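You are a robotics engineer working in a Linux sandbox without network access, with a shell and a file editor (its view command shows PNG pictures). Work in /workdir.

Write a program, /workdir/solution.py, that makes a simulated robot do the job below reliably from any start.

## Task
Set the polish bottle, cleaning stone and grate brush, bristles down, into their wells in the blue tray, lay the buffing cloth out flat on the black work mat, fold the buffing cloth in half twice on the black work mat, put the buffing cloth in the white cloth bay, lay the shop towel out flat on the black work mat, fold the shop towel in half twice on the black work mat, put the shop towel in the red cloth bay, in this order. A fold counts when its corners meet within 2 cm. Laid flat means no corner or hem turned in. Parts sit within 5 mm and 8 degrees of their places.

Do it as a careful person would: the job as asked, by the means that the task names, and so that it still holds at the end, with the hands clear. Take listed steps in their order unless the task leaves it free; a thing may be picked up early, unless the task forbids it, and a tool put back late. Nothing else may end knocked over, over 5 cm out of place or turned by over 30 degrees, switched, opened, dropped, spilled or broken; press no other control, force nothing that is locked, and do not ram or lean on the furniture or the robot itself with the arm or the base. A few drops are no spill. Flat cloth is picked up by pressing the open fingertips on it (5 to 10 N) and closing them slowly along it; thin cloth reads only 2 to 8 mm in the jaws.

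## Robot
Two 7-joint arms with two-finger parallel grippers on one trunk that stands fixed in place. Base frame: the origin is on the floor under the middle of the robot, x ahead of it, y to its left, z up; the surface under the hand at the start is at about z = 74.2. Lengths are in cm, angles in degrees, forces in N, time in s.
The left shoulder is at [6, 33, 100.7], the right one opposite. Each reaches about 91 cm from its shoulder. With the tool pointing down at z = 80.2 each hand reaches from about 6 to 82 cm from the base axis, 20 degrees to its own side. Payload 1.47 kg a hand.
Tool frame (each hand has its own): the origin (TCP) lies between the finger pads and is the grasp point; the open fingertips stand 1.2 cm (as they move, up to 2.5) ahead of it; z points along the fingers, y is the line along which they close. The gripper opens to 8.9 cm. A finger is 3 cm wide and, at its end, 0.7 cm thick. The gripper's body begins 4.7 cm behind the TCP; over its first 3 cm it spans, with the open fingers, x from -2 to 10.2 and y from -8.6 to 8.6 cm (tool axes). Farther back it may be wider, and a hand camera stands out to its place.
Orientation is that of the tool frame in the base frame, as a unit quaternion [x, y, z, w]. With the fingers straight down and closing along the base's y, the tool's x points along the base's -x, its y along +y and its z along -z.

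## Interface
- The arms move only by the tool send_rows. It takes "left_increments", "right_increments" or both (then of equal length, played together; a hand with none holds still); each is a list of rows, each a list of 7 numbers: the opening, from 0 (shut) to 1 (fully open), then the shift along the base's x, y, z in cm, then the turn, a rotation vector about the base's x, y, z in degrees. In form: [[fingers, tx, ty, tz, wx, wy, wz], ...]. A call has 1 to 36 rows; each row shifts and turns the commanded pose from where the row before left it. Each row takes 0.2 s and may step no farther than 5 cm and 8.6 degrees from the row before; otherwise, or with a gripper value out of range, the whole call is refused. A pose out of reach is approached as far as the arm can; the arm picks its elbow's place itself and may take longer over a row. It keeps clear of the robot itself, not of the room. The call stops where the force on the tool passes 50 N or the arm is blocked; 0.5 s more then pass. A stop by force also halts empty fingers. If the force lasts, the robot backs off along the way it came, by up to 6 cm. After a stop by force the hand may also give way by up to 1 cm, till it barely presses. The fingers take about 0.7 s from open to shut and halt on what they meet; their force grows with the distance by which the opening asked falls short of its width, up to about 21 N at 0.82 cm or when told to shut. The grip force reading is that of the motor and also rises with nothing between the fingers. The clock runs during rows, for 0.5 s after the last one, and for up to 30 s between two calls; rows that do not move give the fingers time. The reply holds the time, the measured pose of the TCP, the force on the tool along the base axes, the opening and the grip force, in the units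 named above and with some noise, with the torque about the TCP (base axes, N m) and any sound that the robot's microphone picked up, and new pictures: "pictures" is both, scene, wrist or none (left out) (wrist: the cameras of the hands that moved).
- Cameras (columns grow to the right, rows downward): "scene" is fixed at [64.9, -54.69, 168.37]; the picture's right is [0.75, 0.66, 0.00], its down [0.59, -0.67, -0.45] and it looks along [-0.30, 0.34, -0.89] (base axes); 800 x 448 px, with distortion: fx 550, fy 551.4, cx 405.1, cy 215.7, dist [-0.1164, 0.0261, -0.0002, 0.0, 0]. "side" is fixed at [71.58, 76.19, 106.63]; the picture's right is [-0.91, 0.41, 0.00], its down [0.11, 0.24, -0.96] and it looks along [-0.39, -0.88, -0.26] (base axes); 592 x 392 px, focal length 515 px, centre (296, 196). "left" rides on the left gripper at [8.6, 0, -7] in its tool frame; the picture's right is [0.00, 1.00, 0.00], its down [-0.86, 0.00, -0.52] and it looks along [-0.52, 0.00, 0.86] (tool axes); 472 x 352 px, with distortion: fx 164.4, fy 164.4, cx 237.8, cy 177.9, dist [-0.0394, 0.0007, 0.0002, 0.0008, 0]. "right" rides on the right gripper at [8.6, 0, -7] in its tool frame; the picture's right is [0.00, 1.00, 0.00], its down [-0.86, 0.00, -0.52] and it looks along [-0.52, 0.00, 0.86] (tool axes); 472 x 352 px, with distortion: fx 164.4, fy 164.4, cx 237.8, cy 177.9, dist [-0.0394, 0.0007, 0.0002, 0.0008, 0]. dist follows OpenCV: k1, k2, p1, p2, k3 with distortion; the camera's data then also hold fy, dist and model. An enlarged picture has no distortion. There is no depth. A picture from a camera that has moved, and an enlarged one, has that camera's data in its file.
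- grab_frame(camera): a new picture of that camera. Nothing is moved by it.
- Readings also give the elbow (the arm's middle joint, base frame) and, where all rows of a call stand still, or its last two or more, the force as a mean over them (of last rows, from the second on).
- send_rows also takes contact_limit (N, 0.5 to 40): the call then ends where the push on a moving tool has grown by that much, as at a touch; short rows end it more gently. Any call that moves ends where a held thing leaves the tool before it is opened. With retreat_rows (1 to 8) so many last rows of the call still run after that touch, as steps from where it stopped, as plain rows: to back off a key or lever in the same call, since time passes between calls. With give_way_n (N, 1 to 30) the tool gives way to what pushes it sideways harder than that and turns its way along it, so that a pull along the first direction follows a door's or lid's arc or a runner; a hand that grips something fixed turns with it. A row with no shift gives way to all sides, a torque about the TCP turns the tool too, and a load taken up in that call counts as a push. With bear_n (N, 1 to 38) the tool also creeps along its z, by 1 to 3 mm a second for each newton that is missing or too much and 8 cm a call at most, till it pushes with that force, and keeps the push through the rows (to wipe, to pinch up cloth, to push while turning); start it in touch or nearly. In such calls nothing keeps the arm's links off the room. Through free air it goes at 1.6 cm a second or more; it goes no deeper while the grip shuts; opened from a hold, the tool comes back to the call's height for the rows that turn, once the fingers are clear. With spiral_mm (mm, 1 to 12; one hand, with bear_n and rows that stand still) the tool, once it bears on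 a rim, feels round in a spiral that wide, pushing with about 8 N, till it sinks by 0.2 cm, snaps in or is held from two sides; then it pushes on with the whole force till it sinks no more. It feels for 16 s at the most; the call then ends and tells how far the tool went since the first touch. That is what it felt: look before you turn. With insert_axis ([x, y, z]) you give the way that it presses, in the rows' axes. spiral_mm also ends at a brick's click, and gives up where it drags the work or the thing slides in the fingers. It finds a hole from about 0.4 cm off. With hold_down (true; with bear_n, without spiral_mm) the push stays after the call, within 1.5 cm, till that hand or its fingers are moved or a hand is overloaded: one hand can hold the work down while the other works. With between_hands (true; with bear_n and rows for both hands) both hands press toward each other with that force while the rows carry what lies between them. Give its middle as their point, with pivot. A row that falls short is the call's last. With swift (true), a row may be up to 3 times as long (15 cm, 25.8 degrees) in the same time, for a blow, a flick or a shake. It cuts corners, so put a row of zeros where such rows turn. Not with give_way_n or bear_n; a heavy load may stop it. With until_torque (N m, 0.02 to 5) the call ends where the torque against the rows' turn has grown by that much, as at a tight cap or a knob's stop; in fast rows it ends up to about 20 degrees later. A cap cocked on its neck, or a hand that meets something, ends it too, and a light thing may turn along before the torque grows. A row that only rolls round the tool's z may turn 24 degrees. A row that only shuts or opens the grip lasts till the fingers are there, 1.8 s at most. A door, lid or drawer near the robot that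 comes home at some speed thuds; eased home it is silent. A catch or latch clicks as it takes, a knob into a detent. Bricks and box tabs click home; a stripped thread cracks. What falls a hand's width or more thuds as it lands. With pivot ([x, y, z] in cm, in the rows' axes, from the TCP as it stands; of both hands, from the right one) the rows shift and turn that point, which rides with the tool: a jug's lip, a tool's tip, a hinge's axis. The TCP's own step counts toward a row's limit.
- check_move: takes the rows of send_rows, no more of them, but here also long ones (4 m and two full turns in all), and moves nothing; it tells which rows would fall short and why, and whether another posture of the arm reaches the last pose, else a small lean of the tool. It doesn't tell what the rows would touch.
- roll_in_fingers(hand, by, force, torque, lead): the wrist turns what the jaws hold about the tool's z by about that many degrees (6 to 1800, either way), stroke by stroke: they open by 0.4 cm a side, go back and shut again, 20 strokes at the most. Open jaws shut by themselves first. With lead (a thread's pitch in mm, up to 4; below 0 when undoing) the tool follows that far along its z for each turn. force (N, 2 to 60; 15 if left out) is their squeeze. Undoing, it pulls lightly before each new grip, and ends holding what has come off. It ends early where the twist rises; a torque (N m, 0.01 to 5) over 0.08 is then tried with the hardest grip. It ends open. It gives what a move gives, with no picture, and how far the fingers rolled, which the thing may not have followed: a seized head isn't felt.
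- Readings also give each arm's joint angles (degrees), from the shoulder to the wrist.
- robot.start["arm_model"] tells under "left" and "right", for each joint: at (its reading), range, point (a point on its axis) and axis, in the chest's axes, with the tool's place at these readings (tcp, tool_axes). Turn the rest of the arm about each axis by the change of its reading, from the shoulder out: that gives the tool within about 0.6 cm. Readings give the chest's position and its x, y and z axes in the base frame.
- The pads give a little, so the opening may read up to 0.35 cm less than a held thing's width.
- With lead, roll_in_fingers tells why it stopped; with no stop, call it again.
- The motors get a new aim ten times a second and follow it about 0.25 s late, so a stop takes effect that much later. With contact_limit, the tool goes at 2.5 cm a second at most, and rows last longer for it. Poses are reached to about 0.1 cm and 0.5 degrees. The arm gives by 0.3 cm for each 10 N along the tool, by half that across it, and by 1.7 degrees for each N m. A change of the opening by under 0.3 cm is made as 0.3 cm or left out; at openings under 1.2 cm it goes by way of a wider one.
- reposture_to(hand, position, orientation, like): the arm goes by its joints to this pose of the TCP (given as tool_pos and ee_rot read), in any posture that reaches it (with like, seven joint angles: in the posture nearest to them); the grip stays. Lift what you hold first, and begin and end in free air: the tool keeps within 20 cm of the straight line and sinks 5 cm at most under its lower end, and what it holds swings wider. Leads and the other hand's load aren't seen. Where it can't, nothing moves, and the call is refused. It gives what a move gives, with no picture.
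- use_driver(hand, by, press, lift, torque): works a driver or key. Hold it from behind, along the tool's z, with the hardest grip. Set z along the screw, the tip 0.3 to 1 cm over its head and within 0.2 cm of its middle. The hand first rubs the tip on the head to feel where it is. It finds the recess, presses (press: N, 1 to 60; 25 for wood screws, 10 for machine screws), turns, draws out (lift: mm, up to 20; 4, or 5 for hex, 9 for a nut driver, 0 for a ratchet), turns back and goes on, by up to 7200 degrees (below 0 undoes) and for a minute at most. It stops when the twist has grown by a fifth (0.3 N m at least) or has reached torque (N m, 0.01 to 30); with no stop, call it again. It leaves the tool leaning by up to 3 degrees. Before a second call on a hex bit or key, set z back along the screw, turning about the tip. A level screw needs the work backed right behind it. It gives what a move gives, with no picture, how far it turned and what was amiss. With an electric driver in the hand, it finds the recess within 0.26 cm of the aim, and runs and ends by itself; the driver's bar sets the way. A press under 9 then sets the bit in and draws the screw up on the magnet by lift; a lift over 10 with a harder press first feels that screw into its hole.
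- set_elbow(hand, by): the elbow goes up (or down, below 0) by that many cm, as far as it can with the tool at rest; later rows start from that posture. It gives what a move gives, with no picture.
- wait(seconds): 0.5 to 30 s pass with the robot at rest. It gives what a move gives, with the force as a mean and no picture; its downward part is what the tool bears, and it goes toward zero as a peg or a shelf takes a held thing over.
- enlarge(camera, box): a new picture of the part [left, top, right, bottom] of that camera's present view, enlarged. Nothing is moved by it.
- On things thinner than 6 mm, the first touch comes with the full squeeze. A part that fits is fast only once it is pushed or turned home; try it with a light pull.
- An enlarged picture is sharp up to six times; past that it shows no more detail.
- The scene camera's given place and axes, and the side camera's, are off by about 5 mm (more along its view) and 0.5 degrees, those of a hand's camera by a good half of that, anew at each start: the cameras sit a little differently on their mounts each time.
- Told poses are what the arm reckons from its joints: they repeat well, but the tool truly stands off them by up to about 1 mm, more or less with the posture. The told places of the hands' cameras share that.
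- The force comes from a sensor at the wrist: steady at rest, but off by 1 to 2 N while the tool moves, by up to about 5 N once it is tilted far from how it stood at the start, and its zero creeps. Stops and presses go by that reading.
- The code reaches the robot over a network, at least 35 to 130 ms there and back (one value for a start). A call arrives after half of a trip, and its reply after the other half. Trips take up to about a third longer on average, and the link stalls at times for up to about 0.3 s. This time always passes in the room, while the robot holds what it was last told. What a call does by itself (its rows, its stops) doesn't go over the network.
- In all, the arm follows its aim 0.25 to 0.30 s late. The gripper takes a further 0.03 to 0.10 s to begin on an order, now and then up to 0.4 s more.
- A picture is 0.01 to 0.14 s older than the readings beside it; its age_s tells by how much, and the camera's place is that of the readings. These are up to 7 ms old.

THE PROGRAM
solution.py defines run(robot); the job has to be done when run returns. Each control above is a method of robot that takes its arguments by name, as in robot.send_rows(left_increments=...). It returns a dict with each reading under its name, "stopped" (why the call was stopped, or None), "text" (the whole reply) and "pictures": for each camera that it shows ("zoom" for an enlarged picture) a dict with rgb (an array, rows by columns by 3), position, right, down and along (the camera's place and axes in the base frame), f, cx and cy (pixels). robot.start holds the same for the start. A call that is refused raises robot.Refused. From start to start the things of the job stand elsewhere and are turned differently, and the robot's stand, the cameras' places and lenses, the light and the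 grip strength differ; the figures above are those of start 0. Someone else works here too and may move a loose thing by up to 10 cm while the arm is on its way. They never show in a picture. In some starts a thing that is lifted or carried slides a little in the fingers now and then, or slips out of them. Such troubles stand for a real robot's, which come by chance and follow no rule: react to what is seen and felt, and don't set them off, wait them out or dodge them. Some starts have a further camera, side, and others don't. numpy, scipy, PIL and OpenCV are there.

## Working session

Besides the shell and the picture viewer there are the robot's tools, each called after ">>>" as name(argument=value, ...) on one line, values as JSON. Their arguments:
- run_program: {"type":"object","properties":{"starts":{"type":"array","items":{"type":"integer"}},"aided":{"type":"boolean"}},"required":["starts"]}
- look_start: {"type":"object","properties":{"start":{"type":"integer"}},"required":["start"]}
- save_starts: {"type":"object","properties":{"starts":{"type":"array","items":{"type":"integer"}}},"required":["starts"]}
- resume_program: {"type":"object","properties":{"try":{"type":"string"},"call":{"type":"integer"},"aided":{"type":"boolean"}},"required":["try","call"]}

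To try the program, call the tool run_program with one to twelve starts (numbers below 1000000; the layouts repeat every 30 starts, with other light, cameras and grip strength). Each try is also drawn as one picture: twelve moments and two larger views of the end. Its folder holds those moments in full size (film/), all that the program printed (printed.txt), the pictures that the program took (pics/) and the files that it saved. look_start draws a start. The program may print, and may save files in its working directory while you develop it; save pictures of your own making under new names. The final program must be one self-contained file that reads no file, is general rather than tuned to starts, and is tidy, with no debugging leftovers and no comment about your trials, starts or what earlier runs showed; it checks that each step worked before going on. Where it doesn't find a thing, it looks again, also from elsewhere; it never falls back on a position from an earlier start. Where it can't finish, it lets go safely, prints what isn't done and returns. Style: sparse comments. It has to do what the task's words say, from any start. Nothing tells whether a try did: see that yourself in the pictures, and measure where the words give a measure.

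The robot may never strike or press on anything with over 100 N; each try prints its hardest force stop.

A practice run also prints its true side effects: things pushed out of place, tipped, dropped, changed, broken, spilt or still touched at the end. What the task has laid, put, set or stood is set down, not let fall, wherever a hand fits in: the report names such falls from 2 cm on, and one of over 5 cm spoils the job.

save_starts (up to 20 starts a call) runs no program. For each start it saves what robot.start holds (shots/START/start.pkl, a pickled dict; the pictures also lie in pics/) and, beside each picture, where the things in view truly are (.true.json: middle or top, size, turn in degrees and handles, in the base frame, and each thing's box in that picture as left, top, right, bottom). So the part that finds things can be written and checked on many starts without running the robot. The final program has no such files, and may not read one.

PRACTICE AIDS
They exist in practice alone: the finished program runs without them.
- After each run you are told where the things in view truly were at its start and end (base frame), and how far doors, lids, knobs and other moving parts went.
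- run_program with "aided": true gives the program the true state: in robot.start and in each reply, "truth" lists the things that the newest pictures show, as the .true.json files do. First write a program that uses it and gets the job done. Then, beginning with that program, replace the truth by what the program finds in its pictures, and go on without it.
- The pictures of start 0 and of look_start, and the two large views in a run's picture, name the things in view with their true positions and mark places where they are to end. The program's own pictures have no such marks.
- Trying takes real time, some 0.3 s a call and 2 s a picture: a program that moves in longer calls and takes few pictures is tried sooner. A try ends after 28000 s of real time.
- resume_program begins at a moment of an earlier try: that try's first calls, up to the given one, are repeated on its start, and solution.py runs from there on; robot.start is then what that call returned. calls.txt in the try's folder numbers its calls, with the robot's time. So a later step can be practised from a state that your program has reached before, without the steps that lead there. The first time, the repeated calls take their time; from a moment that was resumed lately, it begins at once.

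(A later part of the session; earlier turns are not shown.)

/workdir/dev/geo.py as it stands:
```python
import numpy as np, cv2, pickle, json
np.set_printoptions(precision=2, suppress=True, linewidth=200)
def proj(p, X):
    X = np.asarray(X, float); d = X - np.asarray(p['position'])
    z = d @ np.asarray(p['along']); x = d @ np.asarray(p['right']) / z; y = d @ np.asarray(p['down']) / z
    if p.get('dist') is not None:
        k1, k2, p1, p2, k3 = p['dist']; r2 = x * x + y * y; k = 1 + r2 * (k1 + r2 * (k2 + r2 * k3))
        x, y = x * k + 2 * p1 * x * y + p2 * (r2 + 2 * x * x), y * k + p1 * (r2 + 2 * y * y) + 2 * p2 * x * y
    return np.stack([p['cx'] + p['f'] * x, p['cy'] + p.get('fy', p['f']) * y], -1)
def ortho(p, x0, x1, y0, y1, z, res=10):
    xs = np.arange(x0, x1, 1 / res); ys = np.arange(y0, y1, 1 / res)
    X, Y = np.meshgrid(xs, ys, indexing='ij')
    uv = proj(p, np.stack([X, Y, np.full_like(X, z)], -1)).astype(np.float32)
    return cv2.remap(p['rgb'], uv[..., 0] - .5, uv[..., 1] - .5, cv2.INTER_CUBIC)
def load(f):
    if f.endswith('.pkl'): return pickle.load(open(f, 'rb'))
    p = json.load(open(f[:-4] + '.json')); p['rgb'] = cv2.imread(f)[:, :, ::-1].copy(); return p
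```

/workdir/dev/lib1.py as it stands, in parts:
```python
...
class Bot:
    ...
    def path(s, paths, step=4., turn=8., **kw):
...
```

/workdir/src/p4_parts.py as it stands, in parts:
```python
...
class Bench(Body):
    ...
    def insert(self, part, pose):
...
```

```bash
cd /workdir; d=$(ls -d runs/098_start6); awk '/RESULT green flat/{f=1} f{print} /RESULT green fold1/{if(f) exit}' $d/log.txt | cut -c1-260 | grep -v "^STATE\|CLOSE2" | head -70; cat dev/pk.py | head -30
```

```text
RESULT green flat #248 open 1.0 top 75.6 [[27.5,3.3,74.3],[28.1,-24.1,74.7],[55.9,-24.0,74.3],[55.5,3.8,74.3]]
RESULT   seen area 752 sides [28.  28.1 28.3 27.6] gaps [0.  0.5 0.4 0.2] corners [[28.0,-24.2],[56.0,-24.4],[55.5,3.7],[27.2,3.4]]
first_fold (shop towel [area 752 corners [[28.0, -24.2], [56.0, -24.4], [55.5, 3.7], [27.2, 3.4]] sides [28.05 28.1  28.27 27.62] gaps [0.01 0.53 0.4  0.23]])
learn (shop towel [area 752 corners [[28.0, -24.2], [56.0, -24.4], [55.5, 3.7], [27.2, 3.4]] sides [28.05 28.1  28.27 27.62] gaps [0.01 0.53 0.4  0.23]])
   #249 t416.4 send  l [53.55 -6.9  92.09] F[-0.5, -0.2, 0.0] op 0.0 gf 22.5 ey 19 j7 127 J[47, 32, -10, 81, 6] r [ 53.88 -30.85  92.01] F[0.1, -0.3, -0.4] op 0.0 gf 22.3 ey -32 j7 -88 J[5, 5, -3, 119, 0] 
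   #250 look right
   #251 zoom right
   #252 look left
   #253 zoom left
   #254 t418.2 send  r [ 31.89 -30.81  91.97] F[-0.6, 0.0, -0.4] op 0.0 gf 22.6 ey -34 j7 -85 J[5, -42, 0, 160, 0] 
   #255 look right
   #256 zoom right
crimp (shop towel [area 752 corners [[28.0, -24.2], [56.0, -24.4], [55.5, 3.7], [27.2, 3.4]] sides [28.05 28.1  28.27 27.62] gaps [0.01 0.53 0.4  0.23]])
   #257 t422.3 send  r [ 29.77 -22.33  81.84] F[-0.2, -0.3, -0.7] op 0.0 gf 22.1 ey -39 j7 -150 J[34, -26, -12, 169, -9] 
pinch ({right:[[ 29.68 -24.22] yaw 1]})
   #258 t423.3 send  r [ 29.67 -24.08  77.42] F[-0.6, -0.3, -0.3] op 3.0 gf 0.1 ey -36 j7 -156 J[34, -17, -18, 173, -8] 
   #259 t424.5 send  r [ 29.65 -24.11  76.93] F[-0.5, -0.3, -0.5] op 3.0 gf 0.1 ey -36 j7 -156 J[34, -16, -18, 173, -8] 
   #260 t427.5 send {'bear_n': 6} r [ 29.77 -22.94  76.85] F[0.9, -0.2, 4.3] op 0.4 gf 2.3 ey -36 j7 -156 J[36, -15, -18, 173, -6] 
   #261 t429.0 send  r [ 29.62 -23.02  76.89] F[0.0, -0.3, -0.2] op 0.79 gf 0.0 ey -36 j7 -156 J[36, -15, -18, 173, -6] 
   #262 t430.0 send  r [ 29.63 -23.    76.89] F[0.1, -0.1, 0.0] op 0.16 gf 20.8 ey -36 j7 -156 J[36, -15, -18, 173, -6] 
   #263 zoom right
      true [[27.5,3.3,74.3],[28.5,-23.0,75.5],[55.4,-24.2,74.3],[55.4,3.7,74.3]] d [26.3 27.  27.9 27.9 39.2 37.9] open 0.98 top 75.6
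RESULT   hook curl op 0.16 0.0 gf 20.8
   #264 t431.5 send  r [ 29.67 -23.42  84.02] F[0.2, -0.4, -0.8] op 1.8 gf 0.1 ey -40 j7 -151 J[33, -33, -13, 169, -10] 
aim (shop towel [area 752 corners [[28.0, -24.2], [56.0, -24.4], [55.5, 3.7], [27.2, 3.4]] sides [28.05 28.1  28.27 27.62] gaps [0.01 0.53 0.4  0.23]] )
   #265 t435.2 send  l [54.06  2.   85.95] F[-0.3, -0.4, -0.1] op 0.0 gf 22.7 ey 22 j7 120 J[43, 26, -12, 100, 6] r [ 54.64 -22.63  85.94] F[-0.2, -0.2, -0.3] op 1.8 gf 0.0 ey -29 j7 -82 J[24, 13, -13, 120, 4] 
   #266 look right
      true [[27.5,3.3,74.3],[28.0,-23.5,75.0],[55.4,-24.2,74.3],[55.4,3.7,74.3]] d [26.8 27.4 27.9 27.9 39.2 38.6] open 0.98 top 75.6
   #267 look left
 -> aim {right:[[ 55.45 -22.67] yaw -89] left:[[55.3  2. ] yaw 271]}
pinch ({right:[[ 55.45 -22.67] yaw -89] left:[[55.3  2. ] yaw 271]})
   #268 t436.6 send  l [54.36  2.01 77.34] F[-0.2, -0.5, 0.4] op 4.63 gf 0.1 ey 20 j7 117 J[41, 35, -10, 102, 9] r [ 54.53 -22.68  77.35] F[0.2, -0.3, -0.6] op 4.63 gf 0.2 ey -28 j7 -84 J[22, 24, -11, 121, 7] 
   #269 t437.8 send  l [54.29  1.95 76.71] F[-0.5, -0.4, 0.2] op 4.63 gf 0.0 ey 20 j7 117 J[41, 36, -10, 102, 10] r [ 54.41 -22.69  76.75] F[-0.1, -0.4, -0.5] op 4.6 gf 0.0 ey -28 j7 -84 J[22, 24, -10, 122, 8] 
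   #270 t440.9 send {'bear_n': 6} l [52.64  1.86 76.81] F[2.3, -0.7, 4.9] op 0.65 gf 2.2 ey 20 j7 117 J[42, 34, -9, 104, 10] r [ 52.72 -22.66  76.81] F[0.4, -1.3, 4.7] op 0.65 gf 1.0 ey -28 j7 -84 J[22, 22, -10, 124, 8] 
   #271 t441.9 send  l [52.5  1.9 76.8] F[1.9, -0.9, 2.7] op 0.65 gf 1.7 ey 20 j7 117 J[42, 34, -9, 104, 10] r [ 52.65 -22.64  76.82] F[1.2, -1.0, 1.9] op 0.6 gf 0.0 ey -28 j7 -84 J[22, 22, -10, 124, 8] 
   #272 t442.9 send  l [52.45  1.95 76.79] F[0.6, -1.1, 2.5] op 0.24 gf 27.8 ey 20 j7 117 J[42, 34, -9, 105, 10] r [ 52.57 -22.63  76.82] F[1.1, -0.5, 1.5] op 0.24 gf 28.1 ey -28 j7 -84 J[22, 22, -10, 125, 8] 
   #273 t444.1 send  l [50.89  1.93 79.62] F[-0.5, -0.4, 0.0] op 0.24 gf 27.1 ey 21 j7 119 J[43, 29, -10, 108, 9] r [ 51.06 -22.71  79.77] F[-0.2, -0.4, -0.4] op 0.24 gf 28.3 ey -29 j7 -82 J[23, 16, -10, 128, 6] 
tighten (1.50)
   #274 t445.5 send {'contact_limit': 2} l [50.89  2.05 79.7 ] F[-0.2, -2.1, 0.2] op 0.24 gf 27.5 ey 21 j7 119 J[43, 29, -10, 108, 9] r [ 51.05 -22.84  79.79] F[-0.5, 1.4, -0.7] op 0.24 gf 27.9 ey -29 j7 -82 J[23, 16, -10, 128, 6] 5 (left hand): the force on t
   #275 t446.5 send  l [50.9   2.07 79.7 ] F[-0.2, -1.8, 0.1] op 0.24 gf 27.3 ey 21 j7 119 J[43, 29, -10, 108, 9] r [ 51.06 -22.8   79.8 ] F[-0.2, 1.0, -0.7] op 0.24 gf 28.4 ey -29 j7 -82 J[23, 16, -10, 128, 6] 
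 -> tighten 12.44
   #276 t450.3 send  l [29.55  2.05 78.23] F[-0.3, -1.9, 0.1] op 0.24 gf 27.5 ey 27 j7 172 J[60, 4, -6, 150, -26] r [ 30.87 -22.79  78.28] F[-0.3, 0.4, -1.0] op 0.24 gf 28.1 ey -35 j7 -56 J[19, -20, 2, 178, -16] 
   #277 t454.1 send  l [25.77  2.01 82.02] F[-0.6, -0.9, -0.2] op 2.44 gf 0.1 ey 30 j7 151 J[58, -4, 0, 149, 0] r [ 26.97 -22.83  82.02] F[0.1, -0.4, -0.1] op 2.4 gf 0.0 ey -40 j7 -63 J[30, -36, -6, 175, -5] 
inspect (shop towel)
   #278 t456.7 send  l [39.95  1.78 94.04] F[-0.5, -0.8, -0.1] op 2.44 gf 0.0 ey 29 j7 133 J[49, 0, -7, 121, 0] r [ 40.09 -22.24  93.9 ] F[-0.1, -0.5, -0.8] op 2.4 gf 0.0 ey -36 j7 -69 J[29, -20, -11, 141, -4] 
   #279 look left
      true [[27.5,3.4,74.3],[27.9,-23.6,74.7],[30.1,-24.2,75.6],[31.4,3.6,74.7]] d [27.   2.5 27.8  3.9 27.8 27.4] open 0.47 top 76.1
   #280 look right
 -> inspect [area 347 corners [[27.7, -24.5], [41.6, -24.8], [40.9, 3.5], [27.2, 3.5]] sides [13.93 28.33 13.65 27.99] gaps [0.61 0.49 0.36 0.22]]
RESULT green fold1 #280 [2.2,-0.6,0.9] [3.9,0.2,0.4] max 3.9
import sys; sys.path.insert(0,'/workdir/dev')
from geo import *
# usage: pk.py cols width files...
cols, w = int(sys.argv[1]), int(sys.argv[2]); ims = []
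for f in sys.argv[3:]:
    im = load(f)['rgb'][:, :, ::-1]; im = cv2.resize(im, (w, int(im.shape[0] * w / im.shape[1])), interpolation=cv2.INTER_CUBIC if w > im.shape[1] else cv2.INTER_AREA)
    cv2.putText(im, '/'.join(f.split('/')[-2:])[4:-4], (4, 14), 0, .5, (0, 255, 255), 1); ims.append(im)
h = max(i.shape[0] for i in ims); ims = [np.vstack([i, np.zeros((h - i.shape[0], w, 3), np.uint8)]) for i in ims]
ims += [np.zeros((h, w, 3), np.uint8)] * (-len(ims) % cols)
cv2.imwrite('/workdir/view/m.png', np.vstack([np.hstack(ims[i:i + cols]) for i in range(0, len(ims), cols)]))
```

```bash
cd /workdir; python3 dev/pk.py 2 700 runs/098_start6/v279.pkl runs/098_start6/v280.pkl $(ls runs/098_start6/v28[2-6].pkl | sed -n '2p;4p'); ls runs/098_start6/v28*
```

```text
runs/098_start6/v280.pkl
runs/098_start6/v282.pkl
runs/098_start6/v283.pkl
runs/098_start6/v284.pkl
runs/098_start6/v285.pkl
```

View /workdir/view/m.png

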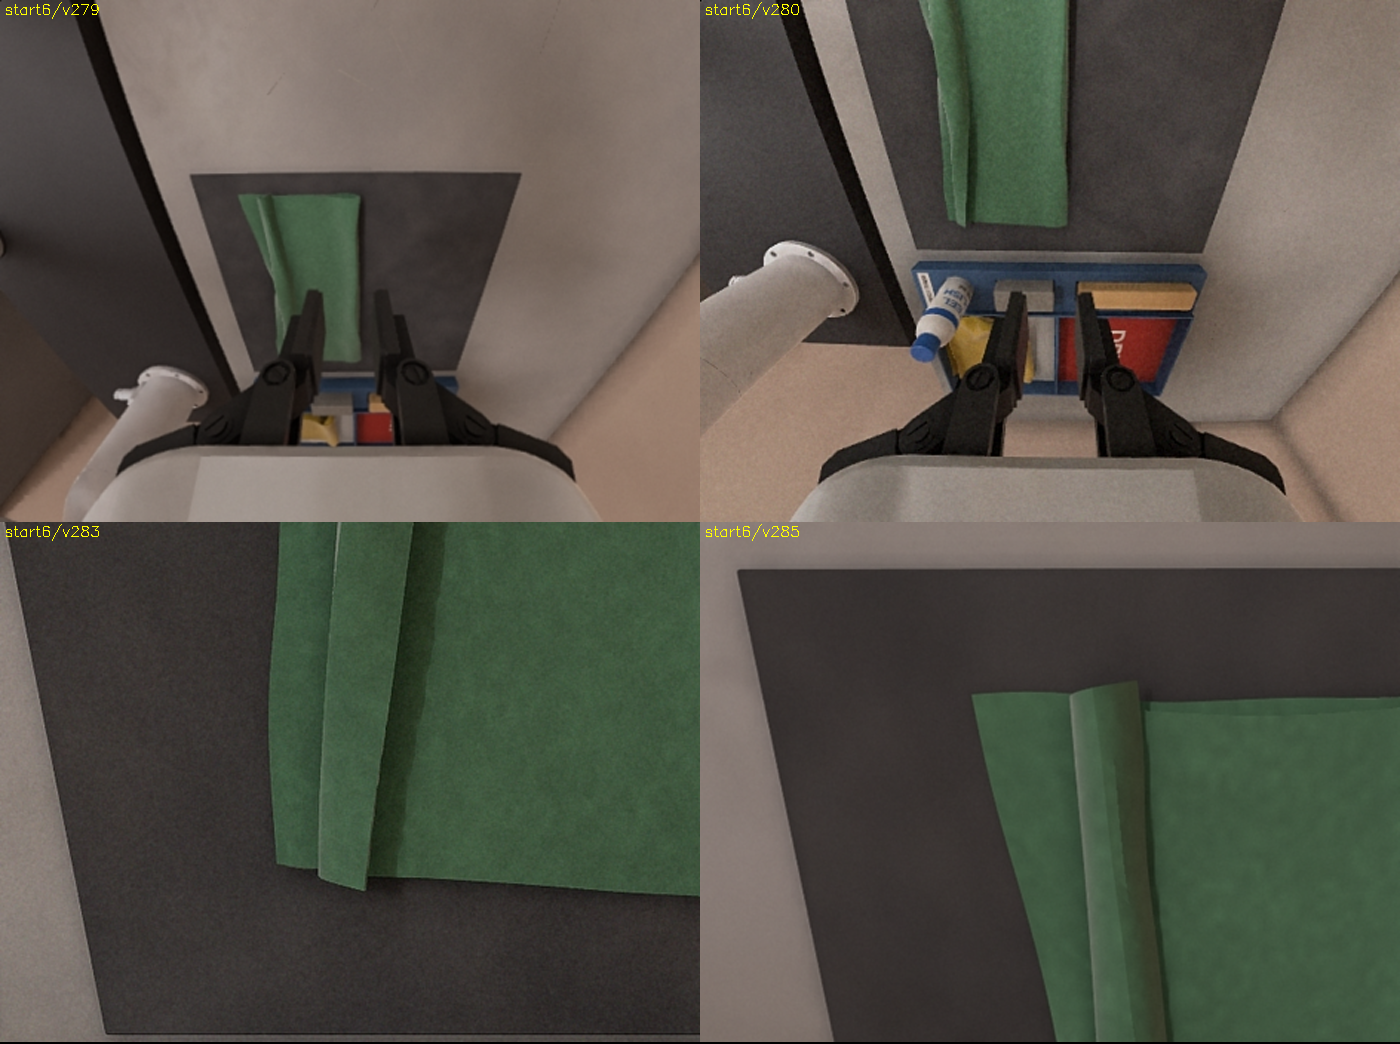

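```bash
cd /workdir; grep -n -i "bite" dev/z4.py dev/z3.py dev/y8.py dev/y3.py dev/x7.py dev/p6_092.py dev/p6_096.py | cut -c1-260; cat dev/z4.py | cut -c1-260; python3 dev/tb.py 096,097 green fold1,right,left,fold2,P 2>&1 | cut -c1-250
```

```text
dev/z4.py:10:def trial(b, cloth, sheet, h, bite, way):
dev/z4.py:16:    S = [pose(g, w, a, bite, .09 + .7 * np.sin(np.radians(max(-a, 0)))) for w, a in way]
dev/z4.py:21:    w = way[-1][0]; s = bite - w
dev/z3.py:4:def trial(b, cloth, sheet, h, bite, pre=0, steps=True):
dev/z3.py:9:    BITES[2] = bite
dev/z3.py:14:        S = lambda w, up: dict(to=vec(g.edge - out * (bite - w / 2), MAT + .2 + finger_reach(w) + up), yaw=yaw, lean=(0, 0), width=w)
dev/z3.py:15:        w = bite - .55
dev/y8.py:8:    BITES[2] = BITE
dev/y8.py:18:BITE = 5.0
dev/y3.py:1:BITES[4] = 4.2
dev/x7.py:1:BITES[1] = 6.8
dev/p6_092.py:5:INSET, END_INSET, BITES = 1.7, 1.7, {1: 3.3, 2: 3.4, 4: 3.6}
dev/p6_092.py:14:        self.bite = BITES[layers]
dev/p6_092.py:15:        self.widths = np.linspace(self.bite + 1.3, .7, 10)
dev/p6_092.py:22:        pad = vec(self.edge - self.out * self.bite, MAT - .1 + drop + above)
dev/p6_096.py:17:    def __init__(self, edge, out, yaw, layers=1, bite=LONG_BITE - .1):
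dev/p6_096.py:18:        self.edge, self.out, self.yaw, self.layers, self.bite = edge, out, yaw, layers, bite
dev/p6_096.py:19:        self.widths = np.linspace(bite + 1.3, .7, 10)
dev/p6_096.py:31:        return self.pose(width, min(np.degrees(drop / (width + .7)), steepest), self.bite, drop - .1 + above, 1)
dev/p6_096.py:196:        wide, narrow = (grip.pose(width, 0, LONG_BITE, .1, 1) for width in (2.8, 2.8 - TUNE['crimp']))
dev/p6_096.py:198:        self.go('right', grip.pose(2.8, 0, LONG_BITE, .8, 1), dict(wide, rows=3))
dev/p6_096.py:217:        if cloth.bites[0] == LONG_BITE:
dev/p6_096.py:246:    def second_fold(self, cloth, sheet, flat, bite):
dev/p6_096.py:250:        self.pinch(self.aim(cloth, sheet, lambda s: {'right': Grip(s.edge(start + far * INSET, out), out, bearing(far), 2, bite)}))
dev/p6_096.py:253:        if TUNE['bend'] and bite == LONG_BITE:
dev/p6_096.py:258:        self.pinch(self.aim(cloth, sheet, lambda s: {'left': Grip(s.edge(place, out), out, bearing(far) + 180, 2, LONG_BITE)}))
dev/p6_096.py:260:        leans, bites = {'left': -14, 'right': 12}, {'left': LONG_BITE, 'right': bite}
dev/p6_096.py:267:            paths[h] = [dict(to=vec(line - ahead * (s + (LONG_BITE - bites[h]) * (s - CLOTH / 2) / 11), z), yaw=bearing(across) + 180 * (h == 'left'),
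dev/p6_096.py:277:        self.smooth_off(ahead, {'left': (3.9, 1.2), 'right': (bite + .5, .45)})
dev/p6_096.py:377:                    self.second_fold(cloth, sheet, flat, cloth.bites[(tries[step] - 1) % 2])
def cs(b, cloth, what, h):
    zoom(b, h, (170, 130, 302, 230)); tr(b, h=h); c = true(cloth); k = (1, 2) if h == 'right' else (0, 3)
    log('RESULT', cloth.tint, what, '#%d' % CALLS[0], 'hand', b.place(h).round(2), 'op', b.opening(h), 'F', b.force(h), 'bot', c[k[0]], 'upper', c[k[1]])
def pose(g, width, angle, inward, height, finger=1):
    lean = -g.out * angle
    _, across, along = tool_axes(g.yaw, lean).T
    place = vec(g.edge - g.out * inward, MAT + height) - along * finger_reach(width) + finger * across * np.sign(across[:2] @ g.out) * width / 2
    return dict(to=place, yaw=g.yaw, lean=lean, width=width)
def steps(S): return [dict(by=b['to'] - a['to'], lean=b['lean'], width=b['width']) for a, b in zip(S, S[1:])]
def trial(b, cloth, sheet, h, bite, way):
    self = b; k = 0 if h == 'right' else 2
    out = sheet.outs[k]; far = leftward(out) * (1 if h == 'right' else -1); start = sheet.corners[NEAR_RIGHT if h == 'right' else NEAR_LEFT] + far * .5
    yaw = bearing(far)
    b.park(HANDS[h == 'left'])
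    g = self.aim(cloth, sheet, lambda s: {h: Grip(s.edge(start + far * END_INSET, out), out, yaw, 2)})[h]
    S = [pose(g, w, a, bite, .09 + .7 * np.sin(np.radians(max(-a, 0)))) for w, a in way]
    b.go(h, dict(S[0], z=S[0]['to'][2] + 4), dict(S[0], z=S[0]['to'][2] + .8), dict(S[0], z=S[0]['to'][2] + .25, rows=3), dict(rows=1))
    R = steps(S); n = len(R)
    for part in ([dict(rows=3)] + R[:n - 6], R[n - 6:n - 4], R[n - 4:]):
        self.move({h: part}, bear_n=6, may_empty=True); cs(b, cloth, 'sweep', h)
    w = way[-1][0]; s = bite - w
    b.go(h, pose(g, w, 6, s, .4, -1), pose(g, w - .4, 6, s, .4, -1), pose(g, w - .8, 6, s, .4, -1), pose(g, .6, 6, s, .4, -1), may_empty=True); cs(b, cloth, 'meet', h)
    self.move({h: [dict(width=0)]}); b.go(h, dict(rows=2))
    b.go(h, dict(by=vec(-out, 3)), step=2); cs(b, cloth, 'up', h)
    b.go(h, dict(by=vec(out, -2.5)), step=2); b.slip_off([h])
def body(b, cloth, flat):
    sheet = b.inspect(cloth)
    for a in TRIALS: trial(b, cloth, sheet, *a)
A = [(4.6, 2), (4.2, 2.2), (3.8, 2.4), (3.4, 2.6), (3.05, 2.6), (3.05, -2), (2.7, -8), (2.35, -10), (2.35, -4), (2.0, 0), (1.7, 4)]
B = [(3.2, 2.5), (2.8, 2.5), (2.4, 2.5), (2.0, 2.5), (1.65, 2.5), (1.65, -5), (1.3, -12), (1.3, -16), (1.3, -10), (1.0, -4), (1.0, 3)]
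 1
 2 1:[-0.6,0.4,1.2][0.2,0.2,1.2] R0.24 L0.27 fol(-10,9,4|-9,17,0|4,-1)2.2
 4
 5 1:[-0.5,0.4,1.3][0.2,0.2,1.1] R0.23 L0.27 fol(-11,3,5|-7,10,2|2,0)1.4
 7 1:[-0.5,0.2,1.2][-0.2,0.1,1.1] R0.22 L0.3 fol(-4,11,4|-2,17,0|2,0)1.8
11 1:[1.4,-0.4,0.9][-1.5,-0.8,0.6] R0.15 L0.3 fol(-133,-132,18|-11,15,0|16,-15)19.2
12 1:[-0.9,0.6,1.3][0.3,0.6,1.2] !the cloth is not in the fing! 1:[-1.9,0.2,0.6][-1.3,-0.1,0.2] R1.04 L0.32 !a hand fell short of its pla! !a hand fell short of its pla! !a hand fell short of its pla! !a hand fell short of its pla! !a hand fell short
15 1:[-0.6,0.3,1.4][-0.7,0.2,1.5] R0.24 L0.99 fol(-6,8,8|-1,19,0|13,1)2.4
20 1:[-0.3,0.3,1.3][0.2,0.5,1.2] R0.23 L0.27 fol(-8,5,5|-3,11,0|0,1)1.1
25 1:[-0.3,0.3,1.3][0.1,0.7,1.1] R0.37 L0.33 fol(-9,1,7|-4,10,1|2,3)1.2
 0 1:[-0.4,0.0,1.2][-0.4,-0.2,1.1] R0.35 L0.16 !there is no room for both ha! !there is no room for both ha! !there is no room for both ha! !there is no room for both ha! !there is no room for both ha! !there is no room for both ha!
 1 1:[-0.6,0.6,1.3][0.5,0.4,1.1] R0.31 L0.27 fol(3,-5,5|8,1,0|-5,2)1.4
 3 1:[-0.5,0.2,1.3][-0.1,0.1,1.1] R1.08 L0.28 fol(-105,-104,35|-1,4,9|4,-1)15.3
 4
 8 1:[-0.8,0.2,1.3][0.0,0.8,1.1] R1.09 L0.31 fol(-12,-8,6|5,5,4|6,5)2.2
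 9 1:[-0.1,-0.1,1.1][-0.3,0.1,1.1] R0.88 L0.31 fol(-3,-10,6|4,5,2|5,-1)1.7
10 1:[-0.2,0.3,1.4][-0.1,0.6,1.2] R1.08 L0.29 fol(-85,-112,27|1,1,12|4,4)14.8
13 1:[-1.0,0.6,1.2][0.4,0.5,1.2] R0.4 L0.26 fol(-4,2,6|5,7,1|-1,2)1.1
14 1:[-0.4,-0.1,1.0][-0.1,0.1,1.2] R0.33 L0.23 fol(-4,-1,6|-1,8,0|3,-1)1.1
16 1:[-0.6,0.0,1.2][-0.5,-0.1,1.1] R0.84 L0.29 fol(-6,-11,7|8,2,3|7,-4)2.0
19 1:[-0.6,0.4,1.4][0.0,0.2,1.1] R0.99 L0.28 fol(-9,-20,8|5,5,7|2,-1)2.9
26 1:[-0.7,0.2,1.2][0.0,0.2,1.1] R1.08 L0.28 fol(-98,-107,27|6,0,9|1,0)15.0
```

```bash
cd /workdir; ls runs/090*/ | grep -v "^v" | head; grep -h "^TRIALS\|^BITE" runs/*/*.py 2>/dev/null | sort | uniq -c | cut -c1-200| head -30; for d in runs/0[5-9]*; do n=$(grep -c "RESULT green" $d/log.txt 2>/dev/null); [ "${n:-0}" -gt 0 ] && echo -n "$(basename $d):$n "; done | cut -c1-900; echo; cat dev/z3.py | cut -c1-220
```

```text
calls.txt
film
film.png
log.txt
pics
printed.txt
solution.py
      1 BITE = 5.0
      1 BITES = {'left': 4.6, 'right': 3.4}
      1 BITES[1] = 6.8
      1 BITES[4] = 4.2
      1 TRIALS = [('right', 1.7), ('left', 1.7)]
      1 TRIALS = [('right', 1.7), ('left', 3.4, 1.6)]
      1 TRIALS = [('right', 3.4, A), ('left', 1.95, B)]
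076_start0:4 076_start28:6 076_start3:7 076_start9:7 077_start28:1 086_start28:8 087_start28:5 089_start28:6 092_start1:2 092_start11:6 092_start12:6 092_start15:6 092_start2:2 092_start5:2 092_start7:6 093_start28:10 096_start11:11 096_start12:14 096_start15:7 096_start2:9 096_start20:7 096_start25:8 096_start5:8 096_start7:8 097_start0:11 097_start1:11 097_start10:8 097_start13:10 097_start14:8 097_start16:9 097_start19:10 097_start26:8 097_start3:9 097_start8:7 097_start9:9 098_start11:9 098_start12:11 098_start15:8 098_start17:3 098_start18:12 098_start2:8 098_start20:8 098_start21:10 098_start5:8 098_start6:10 098_start7:9 

def cs(b, cloth, what, h):
    tr(b, h=h); c = true(cloth); k = (1, 2) if h == 'right' else (0, 3)
    log('RESULT', cloth.tint, what, '#%d' % CALLS[0], 'hand', b.place(h).round(2), 'op', b.opening(h), 'F', b.force(h), 'bot', c[k[0]], 'top', c[k[1]])
def trial(b, cloth, sheet, h, bite, pre=0, steps=True):
    self = b; k = 0 if h == 'right' else 2
    out = sheet.outs[k]; far = leftward(out) * (1 if h == 'right' else -1); start = sheet.corners[NEAR_RIGHT if h == 'right' else NEAR_LEFT] + far * .5
    yaw = bearing(far) + (0 if h == 'right' else 360 * 0)
    b.park(HANDS[h == 'left'])
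    BITES[2] = bite
    grips = self.aim(cloth, sheet, lambda s: {h: Grip(s.edge(start + far * END_INSET, out), out, yaw, 2)}); g = grips[h]
    Z = lambda: zoom(b, h, (170, 130, 302, 230))
    cs(b, cloth, 'before', h)
    if pre:
        S = lambda w, up: dict(to=vec(g.edge - out * (bite - w / 2), MAT + .2 + finger_reach(w) + up), yaw=yaw, lean=(0, 0), width=w)
        w = bite - .55
        b.go(h, S(w, 4), S(w, 1.3), dict(S(w, .1), rows=3), dict(rows=1))
        b.go(h, dict(rows=3), dict(by=vec(-out * pre / 2, 0), width=w - pre, rows=5), bear_n=6, may_empty=True); Z(); cs(b, cloth, 'pre', h)
        b.go(h, dict(by=UP * 1.5, rows=2), dict(by=UP * 2), may_empty=True); Z(); cs(b, cloth, 'pre off', h)
    self.move({h: [g.station(g.widths[0], above) for above in (4, .8)] for h, g in grips.items()})
    self.move({h: [dict(g.station(g.widths[0], .25), rows=2), dict(rows=1)] for h, g in grips.items()})
    S = g.sweep()
    for part in ((S[:7], S[7:]) if steps else (S,)):
        self.move({h: part}, bear_n=6, may_empty=True); Z(); cs(b, cloth, 'sweep', h)
    self.move({h: [dict(by=-.22 * self.axes(h)[:, 2], rows=2)] for h in grips}, may_empty=True)
    self.move({h: [dict(width=0)] for h in grips}); b.go(h, dict(rows=2))
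    b.go(h, dict(by=vec(-out, 3)), step=2); Z(); cs(b, cloth, 'up', h)
    b.go(h, dict(by=vec(out, -2.5)), step=2); b.slip_off([h])
def body(b, cloth, flat):
    sheet = b.inspect(cloth)
    for a in TRIALS: trial(b, cloth, sheet, *a)
```

```bash
cd /workdir; for d in runs/09[678]_*; do awk -v d=$(basename $d) '/^pack \(shop/{g=1} g&&/^iron/{n++} g&&/^spread/{s++} /RESULT green flat/{t=$8; c=$9; getline; a=$4} /RESULT green fold1/{print d, "spread", s, "iron", n, "top", t, "area", a, $5, $6; exit}' $d/log.txt; done; for d in runs/098_*; do awk -v d=$(basename $d) '/^pack \(buff/{g=1} g&&/^iron/{n++} g&&/^spread/{s++} /RESULT yellow flat/{t=$8; c=$9; getline; a=$4} /RESULT yellow fold1/{print d, "Y spread", s, "iron", n, "top", t, "area", a, $5, $6; exit}' $d/log.txt; done
```

```text
096_start11 spread 1 iron 1 top 75.0 area 770 [1.4,-0.4,0.9] [-1.5,-0.8,0.6]
096_start12 spread 2 iron 2 top 75.6 area 741 [-0.9,0.6,1.3] [0.3,0.6,1.2]
096_start15 spread 1 iron  top 75.6 area 729 [-0.6,0.3,1.4] [-0.7,0.2,1.5]
096_start2 spread 1 iron 1 top 75.7 area 745 [-0.6,0.4,1.2] [0.2,0.2,1.2]
096_start20 spread 1 iron 1 top 74.8 area 760 [-0.3,0.3,1.3] [0.2,0.5,1.2]
096_start25 spread 1 iron  top 75.7 area 734 [-0.3,0.3,1.3] [0.1,0.7,1.1]
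096_start5 spread 1 iron 1 top 75.2 area 766 [-0.5,0.4,1.3] [0.2,0.2,1.1]
096_start7 spread 1 iron 1 top 74.8 area 767 [-0.5,0.2,1.2] [-0.2,0.1,1.1]
097_start0 spread 1 iron 1 top 74.8 area 758 [-0.4,0.0,1.2] [-0.4,-0.2,1.1]
097_start1 spread 2 iron 2 top 75.4 area 738 [-0.6,0.6,1.3] [0.5,0.4,1.1]
097_start10 spread 1 iron  top 75.6 area 726 [-0.2,0.3,1.4] [-0.1,0.6,1.2]
097_start13 spread 2 iron 2 top 75.4 area 742 [-1.0,0.6,1.2] [0.4,0.5,1.2]
097_start14 spread 1 iron 1 top 75.3 area 764 [-0.4,-0.1,1.0] [-0.1,0.1,1.2]
097_start16 spread 1 iron 2 top 74.7 area 774 [-0.6,0.0,1.2] [-0.5,-0.1,1.1]
097_start19 spread 2 iron 2 top 75.6 area 741 [-0.6,0.4,1.4] [0.0,0.2,1.1]
097_start26 spread 1 iron 1 top 74.7 area 768 [-0.7,0.2,1.2] [0.0,0.2,1.1]
097_start3 spread 1 iron 1 top 75.0 area 764 [-0.5,0.2,1.3] [-0.1,0.1,1.1]
097_start8 spread 1 iron  top 75.7 area 724 [-0.8,0.2,1.3] [0.0,0.8,1.1]
097_start9 spread 1 iron 1 top 75.3 area 753 [-0.1,-0.1,1.1] [-0.3,0.1,1.1]
098_start11 spread 1 iron 1 top 75.0 area 768 [0.1,-0.1,1.2] [0.2,0.4,1.1]
098_start12 spread 1 iron 1 top 75.5 area 757 [0.8,-0.1,1.4] [1.1,0.1,1.6]
098_start15 spread 2 iron 2 top 75.5 area 740 [-0.2,0.2,1.2] [0.7,0.4,1.2]
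098_start17 spread 1 iron 1 top 74.9 area 766 [-0.6,0.2,1.2] [0.5,0.7,1.1]
098_start18 spread 1 iron 1 top 75.5 area 749 [0.7,0.1,1.5] [0.0,-0.5,1.0]
098_start2 spread 1 iron 1 top 75.0 area 753 [-0.1,-0.2,1.2] [0.0,0.3,1.1]
098_start20 spread 1 iron 1 top 76.2 area 736 [-0.2,-0.1,1.2] [0.2,0.4,1.1]
098_start21 spread 1 iron  top 75.6 area 732 [-0.7,0.0,1.1] [-0.9,0.2,1.2]
098_start5 spread 1 iron 1 top 75.2 area 763 [-0.2,-0.1,1.3] [-0.1,0.2,1.1]
098_start6 spread 1 iron 1 top 75.6 area 752 [2.2,-0.6,0.9] [3.9,0.2,0.4]
098_start7 spread 1 iron 1 top 75.5 area 752 [-0.3,0.1,1.2] [-0.1,0.2,1.1]
098_start11 Y spread 1 iron 1 top 75.0 area 740 [-0.2,0.0,1.2] [0.4,-0.3,1.2]
098_start12 Y spread 1 iron 1 top 74.8 area 740 [-0.1,0.2,1.2] [0.6,-0.2,1.2]
098_start15 Y spread 1 iron 1 top 74.8 area 739 [-0.3,0.5,1.2] [0.8,0.1,0.9]
098_start16 Y spread 1 iron 1 top 74.7 area 749 [-0.5,0.6,1.2] [0.6,-0.2,1.2]
098_start17 Y spread 1 iron 1 top 74.7 area 736 [-0.4,0.3,1.2] [0.7,0.0,1.2]
098_start18 Y spread 1 iron 1 top 74.8 area 737 [-0.5,0.3,1.2] [0.5,-0.2,1.2]
098_start2 Y spread 1 iron 1 top 74.7 area 737 [-0.2,0.2,1.2] [0.4,0.0,1.0]
098_start20 Y spread 2 iron 3 top 74.9 area 749 [-0.3,0.7,1.4] [0.8,-0.1,1.2]
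098_start21 Y spread 1 iron 1 top 74.8 area 735 [-0.5,0.2,1.2] [0.1,-0.2,1.1]
098_start5 Y spread 1 iron 1 top 74.7 area 743 [-0.3,0.2,1.2] [-0.2,-0.4,1.2]
098_start6 Y spread 1 iron 1 top 74.9 area 742 [-0.2,0.2,1.3] [-0.2,-0.4,1.2]
098_start7 Y spread 1 iron 1 top 74.7 area 744 [-0.2,0.2,1.2] [0.9,0.0,1.2]
```

```bash
cd /workdir; f=""; for s in 6 12 18 20 11 21; do n=$(grep "RESULT green flat" runs/098_start$s/log.txt | head -1 | sed 's/.*#\([0-9]*\) .*/\1/'); f="$f runs/098_start$s/v$n.pkl"; done; cat dev/rf.py | head -20; python3 - $f <<'E'
import sys; sys.path.insert(0,'/workdir/dev')
from geo import *
ims=[]
for f in sys.argv[1:]:
    im=load(f)['rgb'][:,:,::-1][0:200,100:372]
    im=cv2.resize(im,None,fx=1.9,fy=1.9,interpolation=cv2.INTER_CUBIC); im=np.clip(im*1.5,0,255).astype(np.uint8)
    cv2.putText(im,f[9:],(4,14),0,.5,(0,255,255),1); ims.append(im)
cv2.imwrite('/workdir/view/m.png',np.vstack([np.hstack(ims[:3]),np.hstack(ims[3:])]))
E
```

```text
import sys, re, glob, pickle, ast
exec(''.join(open(f).read() for f in sorted(glob.glob('/workdir/src/p[0-8]*.py'))))
np.set_printoptions(precision=1, suppress=True, linewidth=200)
def view(d, n):
    p = pickle.load(open(f'{d}/v{n:03d}.pkl', 'rb')); m = Mount(); m.offset, m.white = p['offset'], p['white']
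    return View(p, m, p['pose'][p['hand'] + '_opening']), p
def sheet_at(d, n, cloth, count=2):
    vs = [view(d, k) for k in range(n - count + 1, n + 1)]
    c = np.array([t for _, p in vs for t in p['truth'] if t['name'] == cloth.name][-1]['own_corners'])
    a = c[:, :2].mean(0)
    return find_sheet(cloth, [v for v, _ in vs], Grid(a - 30, a + 30, .15), MAT + .1), c
def stages(d):
    out = {}
    for l in open(d + '/log.txt'):
        m = re.match(r'RESULT (yellow|green) (\w+) #(\d+)', l)
        if m: out[m[1], m[2]] = int(m[3])
    return out
```

View /workdir/view/m.png

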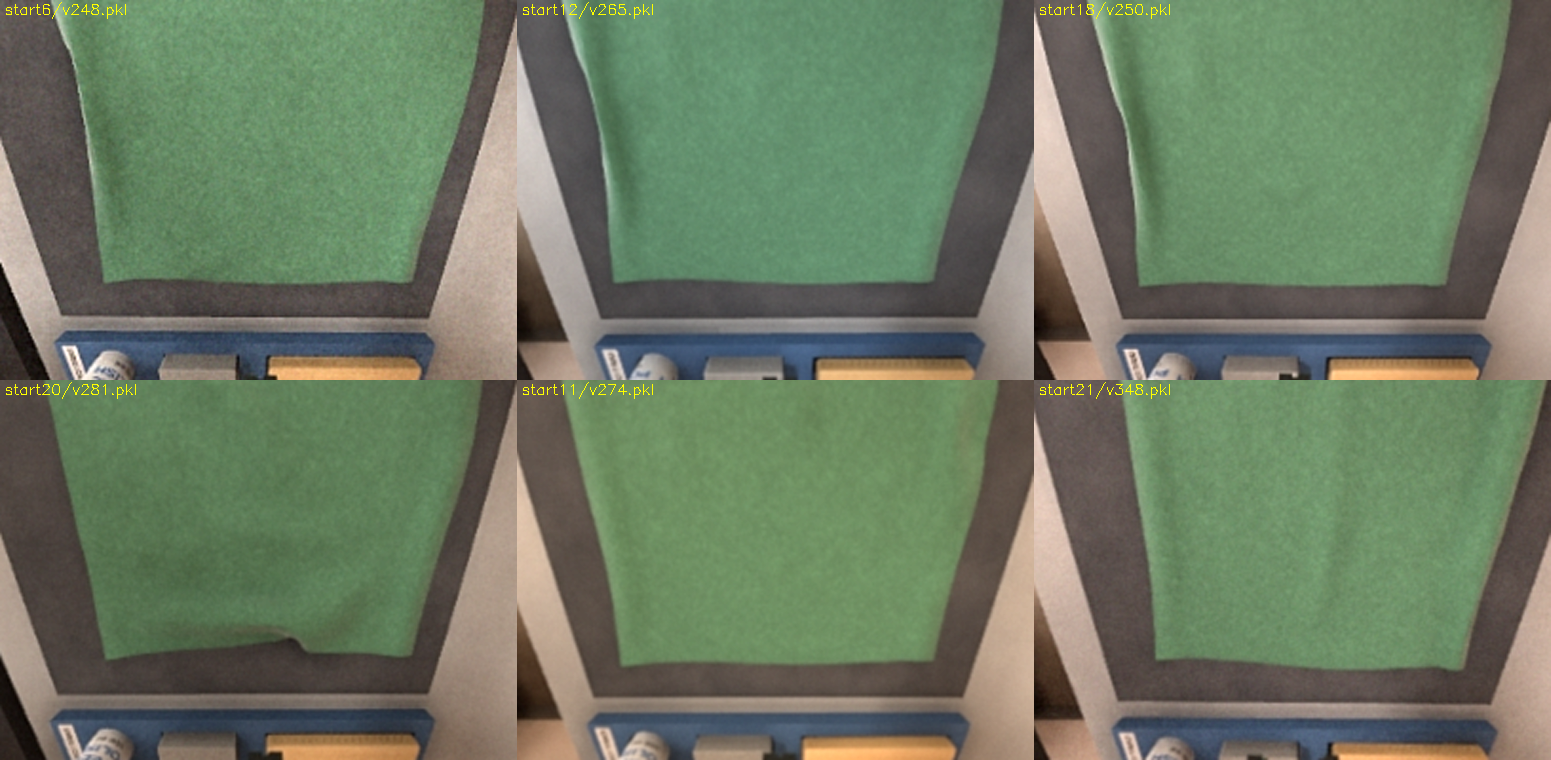

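```bash
cd /workdir; f=""; for s in 6 12 18; do for k in spread iron; do n=$(awk -v k=$k '/^pack \(shop/{g=1} /look right/{l=$1} /look left/{m=$1} g&&$1==k{print (k=="iron"?l:m); exit}' runs/098_start$s/log.txt | tr -d '#'); f="$f runs/098_start$s/v$n.pkl"; done; done; python3 - $f <<'E'
import sys; sys.path.insert(0,'/workdir/dev')
from geo import *
ims=[]
for f in sys.argv[1:]:
    im=load(f)['rgb'][:,:,::-1][0:200,100:372]
    im=cv2.resize(im,None,fx=1.7,fy=1.7,interpolation=cv2.INTER_CUBIC); im=np.clip(im*1.5,0,255).astype(np.uint8)
    cv2.putText(im,f[9:],(4,14),0,.5,(0,255,255),1); ims.append(im)
cv2.imwrite('/workdir/view/m.png',np.vstack([np.hstack(ims[0::2]),np.hstack(ims[1::2])]))
E
awk '/^pack \(shop/{g=1} g&&/true|^spread|^iron|^fetch|^first/{print substr($0,1,150)} g&&/^first/{exit}' runs/098_start6/log.txt
```

```text
      true [[47.1,34.4,74.1],[44.2,8.4,74.1],[66.5,10.0,74.1],[65.4,35.6,74.1]] d [26.2 22.4 25.6 18.3 31.2 34.5] open 0.61 top 77.7
fetch ([area 434 corners [[44.4, 8.0], [65.8, 9.2], [65.0, 35.7], [46.8, 34.5]] sides [21.47 26.52 18.29 26.6 ] gaps [0.65 0.44 0.31 0.22]])
      true [[44.1,33.4,74.1],[35.8,8.1,74.1],[63.4,8.2,74.1],[63.0,35.5,74.1]] d [26.6 27.6 27.3 19.  31.7 38.6] open 0.89 top 75.9
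spread (shop towel [area 648 corners [[35.8, 8.1], [62.9, 8.6], [62.7, 35.4], [40.1, 34.5]] sides [27.14 26.87 22.63 26.74] gaps [0.43 0.15 0.21 0.28]
      true [[28.8,3.1,74.3],[29.8,-24.1,74.6],[55.6,-24.2,74.4],[55.6,3.6,74.3]] d [27.2 25.8 27.8 26.8 38.3 37.9] open 0.93 top 75.7
iron ([area 708 corners [[29.6, -24.1], [55.6, -24.6], [55.3, 3.5], [28.5, 3.2]] sides [26.01 28.09 26.73 27.31] gaps [0.15 0.2  0.34 0.24]])
      true [[27.5,3.3,74.3],[28.1,-24.1,74.7],[55.9,-24.0,74.3],[55.5,3.8,74.3]] d [27.4 27.8 27.8 28.  39.4 39.1] open 1.0 top 75.6
first_fold (shop towel [area 752 corners [[28.0, -24.2], [56.0, -24.4], [55.5, 3.7], [27.2, 3.4]] sides [28.05 28.1  28.27 27.62] gaps [0.01 0.53 0.4 
```

View /workdir/view/m.png

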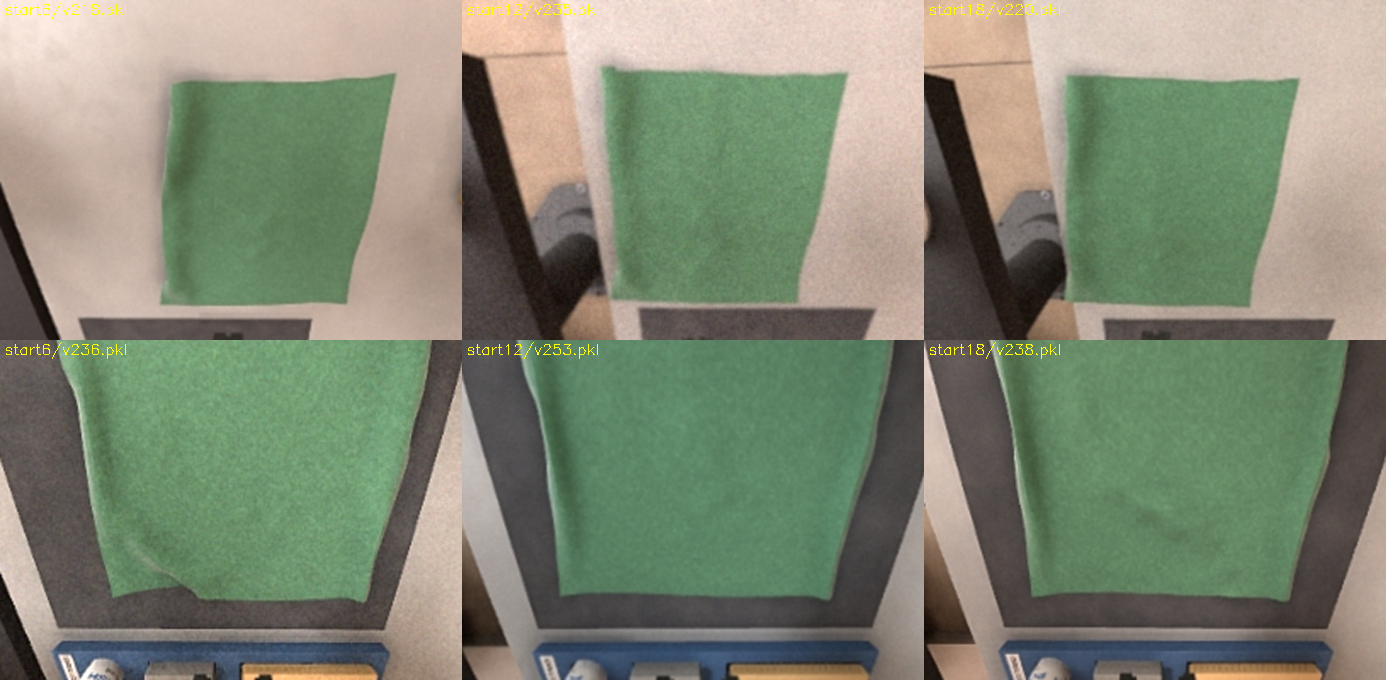

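```bash
cd /workdir; for d in runs/09[678]_*; do awk -v d=$(basename $d) '/^pack \(shop/{g=1} g&&/^fetch/{n++} g&&/^spread/{if(n) printf "%s:%d ", d, n; exit}' $d/log.txt; done; echo; f=""; for s in 6 12 18 20 11 21; do n=$(awk '/^pack \(shop/{g=1} /look left/{m=$1} g&&($1=="fetch"||$1=="spread"){print m; exit}' runs/098_start$s/log.txt | tr -d '#'); f="$f runs/098_start$s/v$n.pkl"; done; python3 - $f <<'E'
import sys; sys.path.insert(0,'/workdir/dev')
from geo import *
ims=[]
for f in sys.argv[1:]:
    im=load(f)['rgb'][:,:,::-1][20:200,130:350]
    im=cv2.resize(im,None,fx=2.1,fy=2.1,interpolation=cv2.INTER_CUBIC); im=np.clip(im*1.3,0,255).astype(np.uint8)
    cv2.putText(im,f[9:],(4,14),0,.5,(0,0,255),1); ims.append(im)
cv2.imwrite('/workdir/view/m.png',np.vstack([np.hstack(ims[:3]),np.hstack(ims[3:])]))
E
awk '/^pack \(shop/{g=1} g&&/^fetch/{f=1} f{print substr($0,1,170)} f&&/^inspect/{exit}' runs/098_start6/log.txt
```

```text
096_start11:2 096_start12:2 096_start15:1 096_start2:2 096_start25:2 096_start5:1 096_start7:1 097_start0:1 097_start1:2 097_start10:2 097_start13:1 097_start14:1 097_start16:1 097_start19:1 097_start26:1 097_start3:2 097_start8:1 097_start9:2 098_start11:2 098_start12:2 098_start15:1 098_start17:1 098_start18:2 098_start2:2 098_start21:1 098_start5:1 098_start6:1 098_start7:1 
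fetch ([area 434 corners [[44.4, 8.0], [65.8, 9.2], [65.0, 35.7], [46.8, 34.5]] sides [21.47 26.52 18.29 26.6 ] gaps [0.65 0.44 0.31 0.22]])
calibrate_left ()
   #213 t350.1 send  l [49.3  20.97 86.09] F[-0.6, 0.2, 0.2] op 0.0 gf 22.5 ey 31 j7 106 J[6, 5, 10, 130, -1] 
   #214 t351.5 send  l [49.2  20.97 76.69] F[0.0, -0.3, 1.5] op 0.0 gf 22.4 ey 31 j7 110 J[8, 17, 8, 133, -5] 
   #215 t356.7 send {'bear_n': 3} l [38.96 20.98 76.65] F[0.2, -0.1, 3.2] op 0.0 gf 22.3 ey 31 j7 112 J[10, 3, 10, 153, -2] 
   #216 t357.9 send  l [38.88 20.97 79.89] F[-0.5, -0.2, 0.1] op 0.0 gf 22.1 ey 32 j7 110 J[10, -3, 10, 153, 0] 
inspect (shop towel)
```

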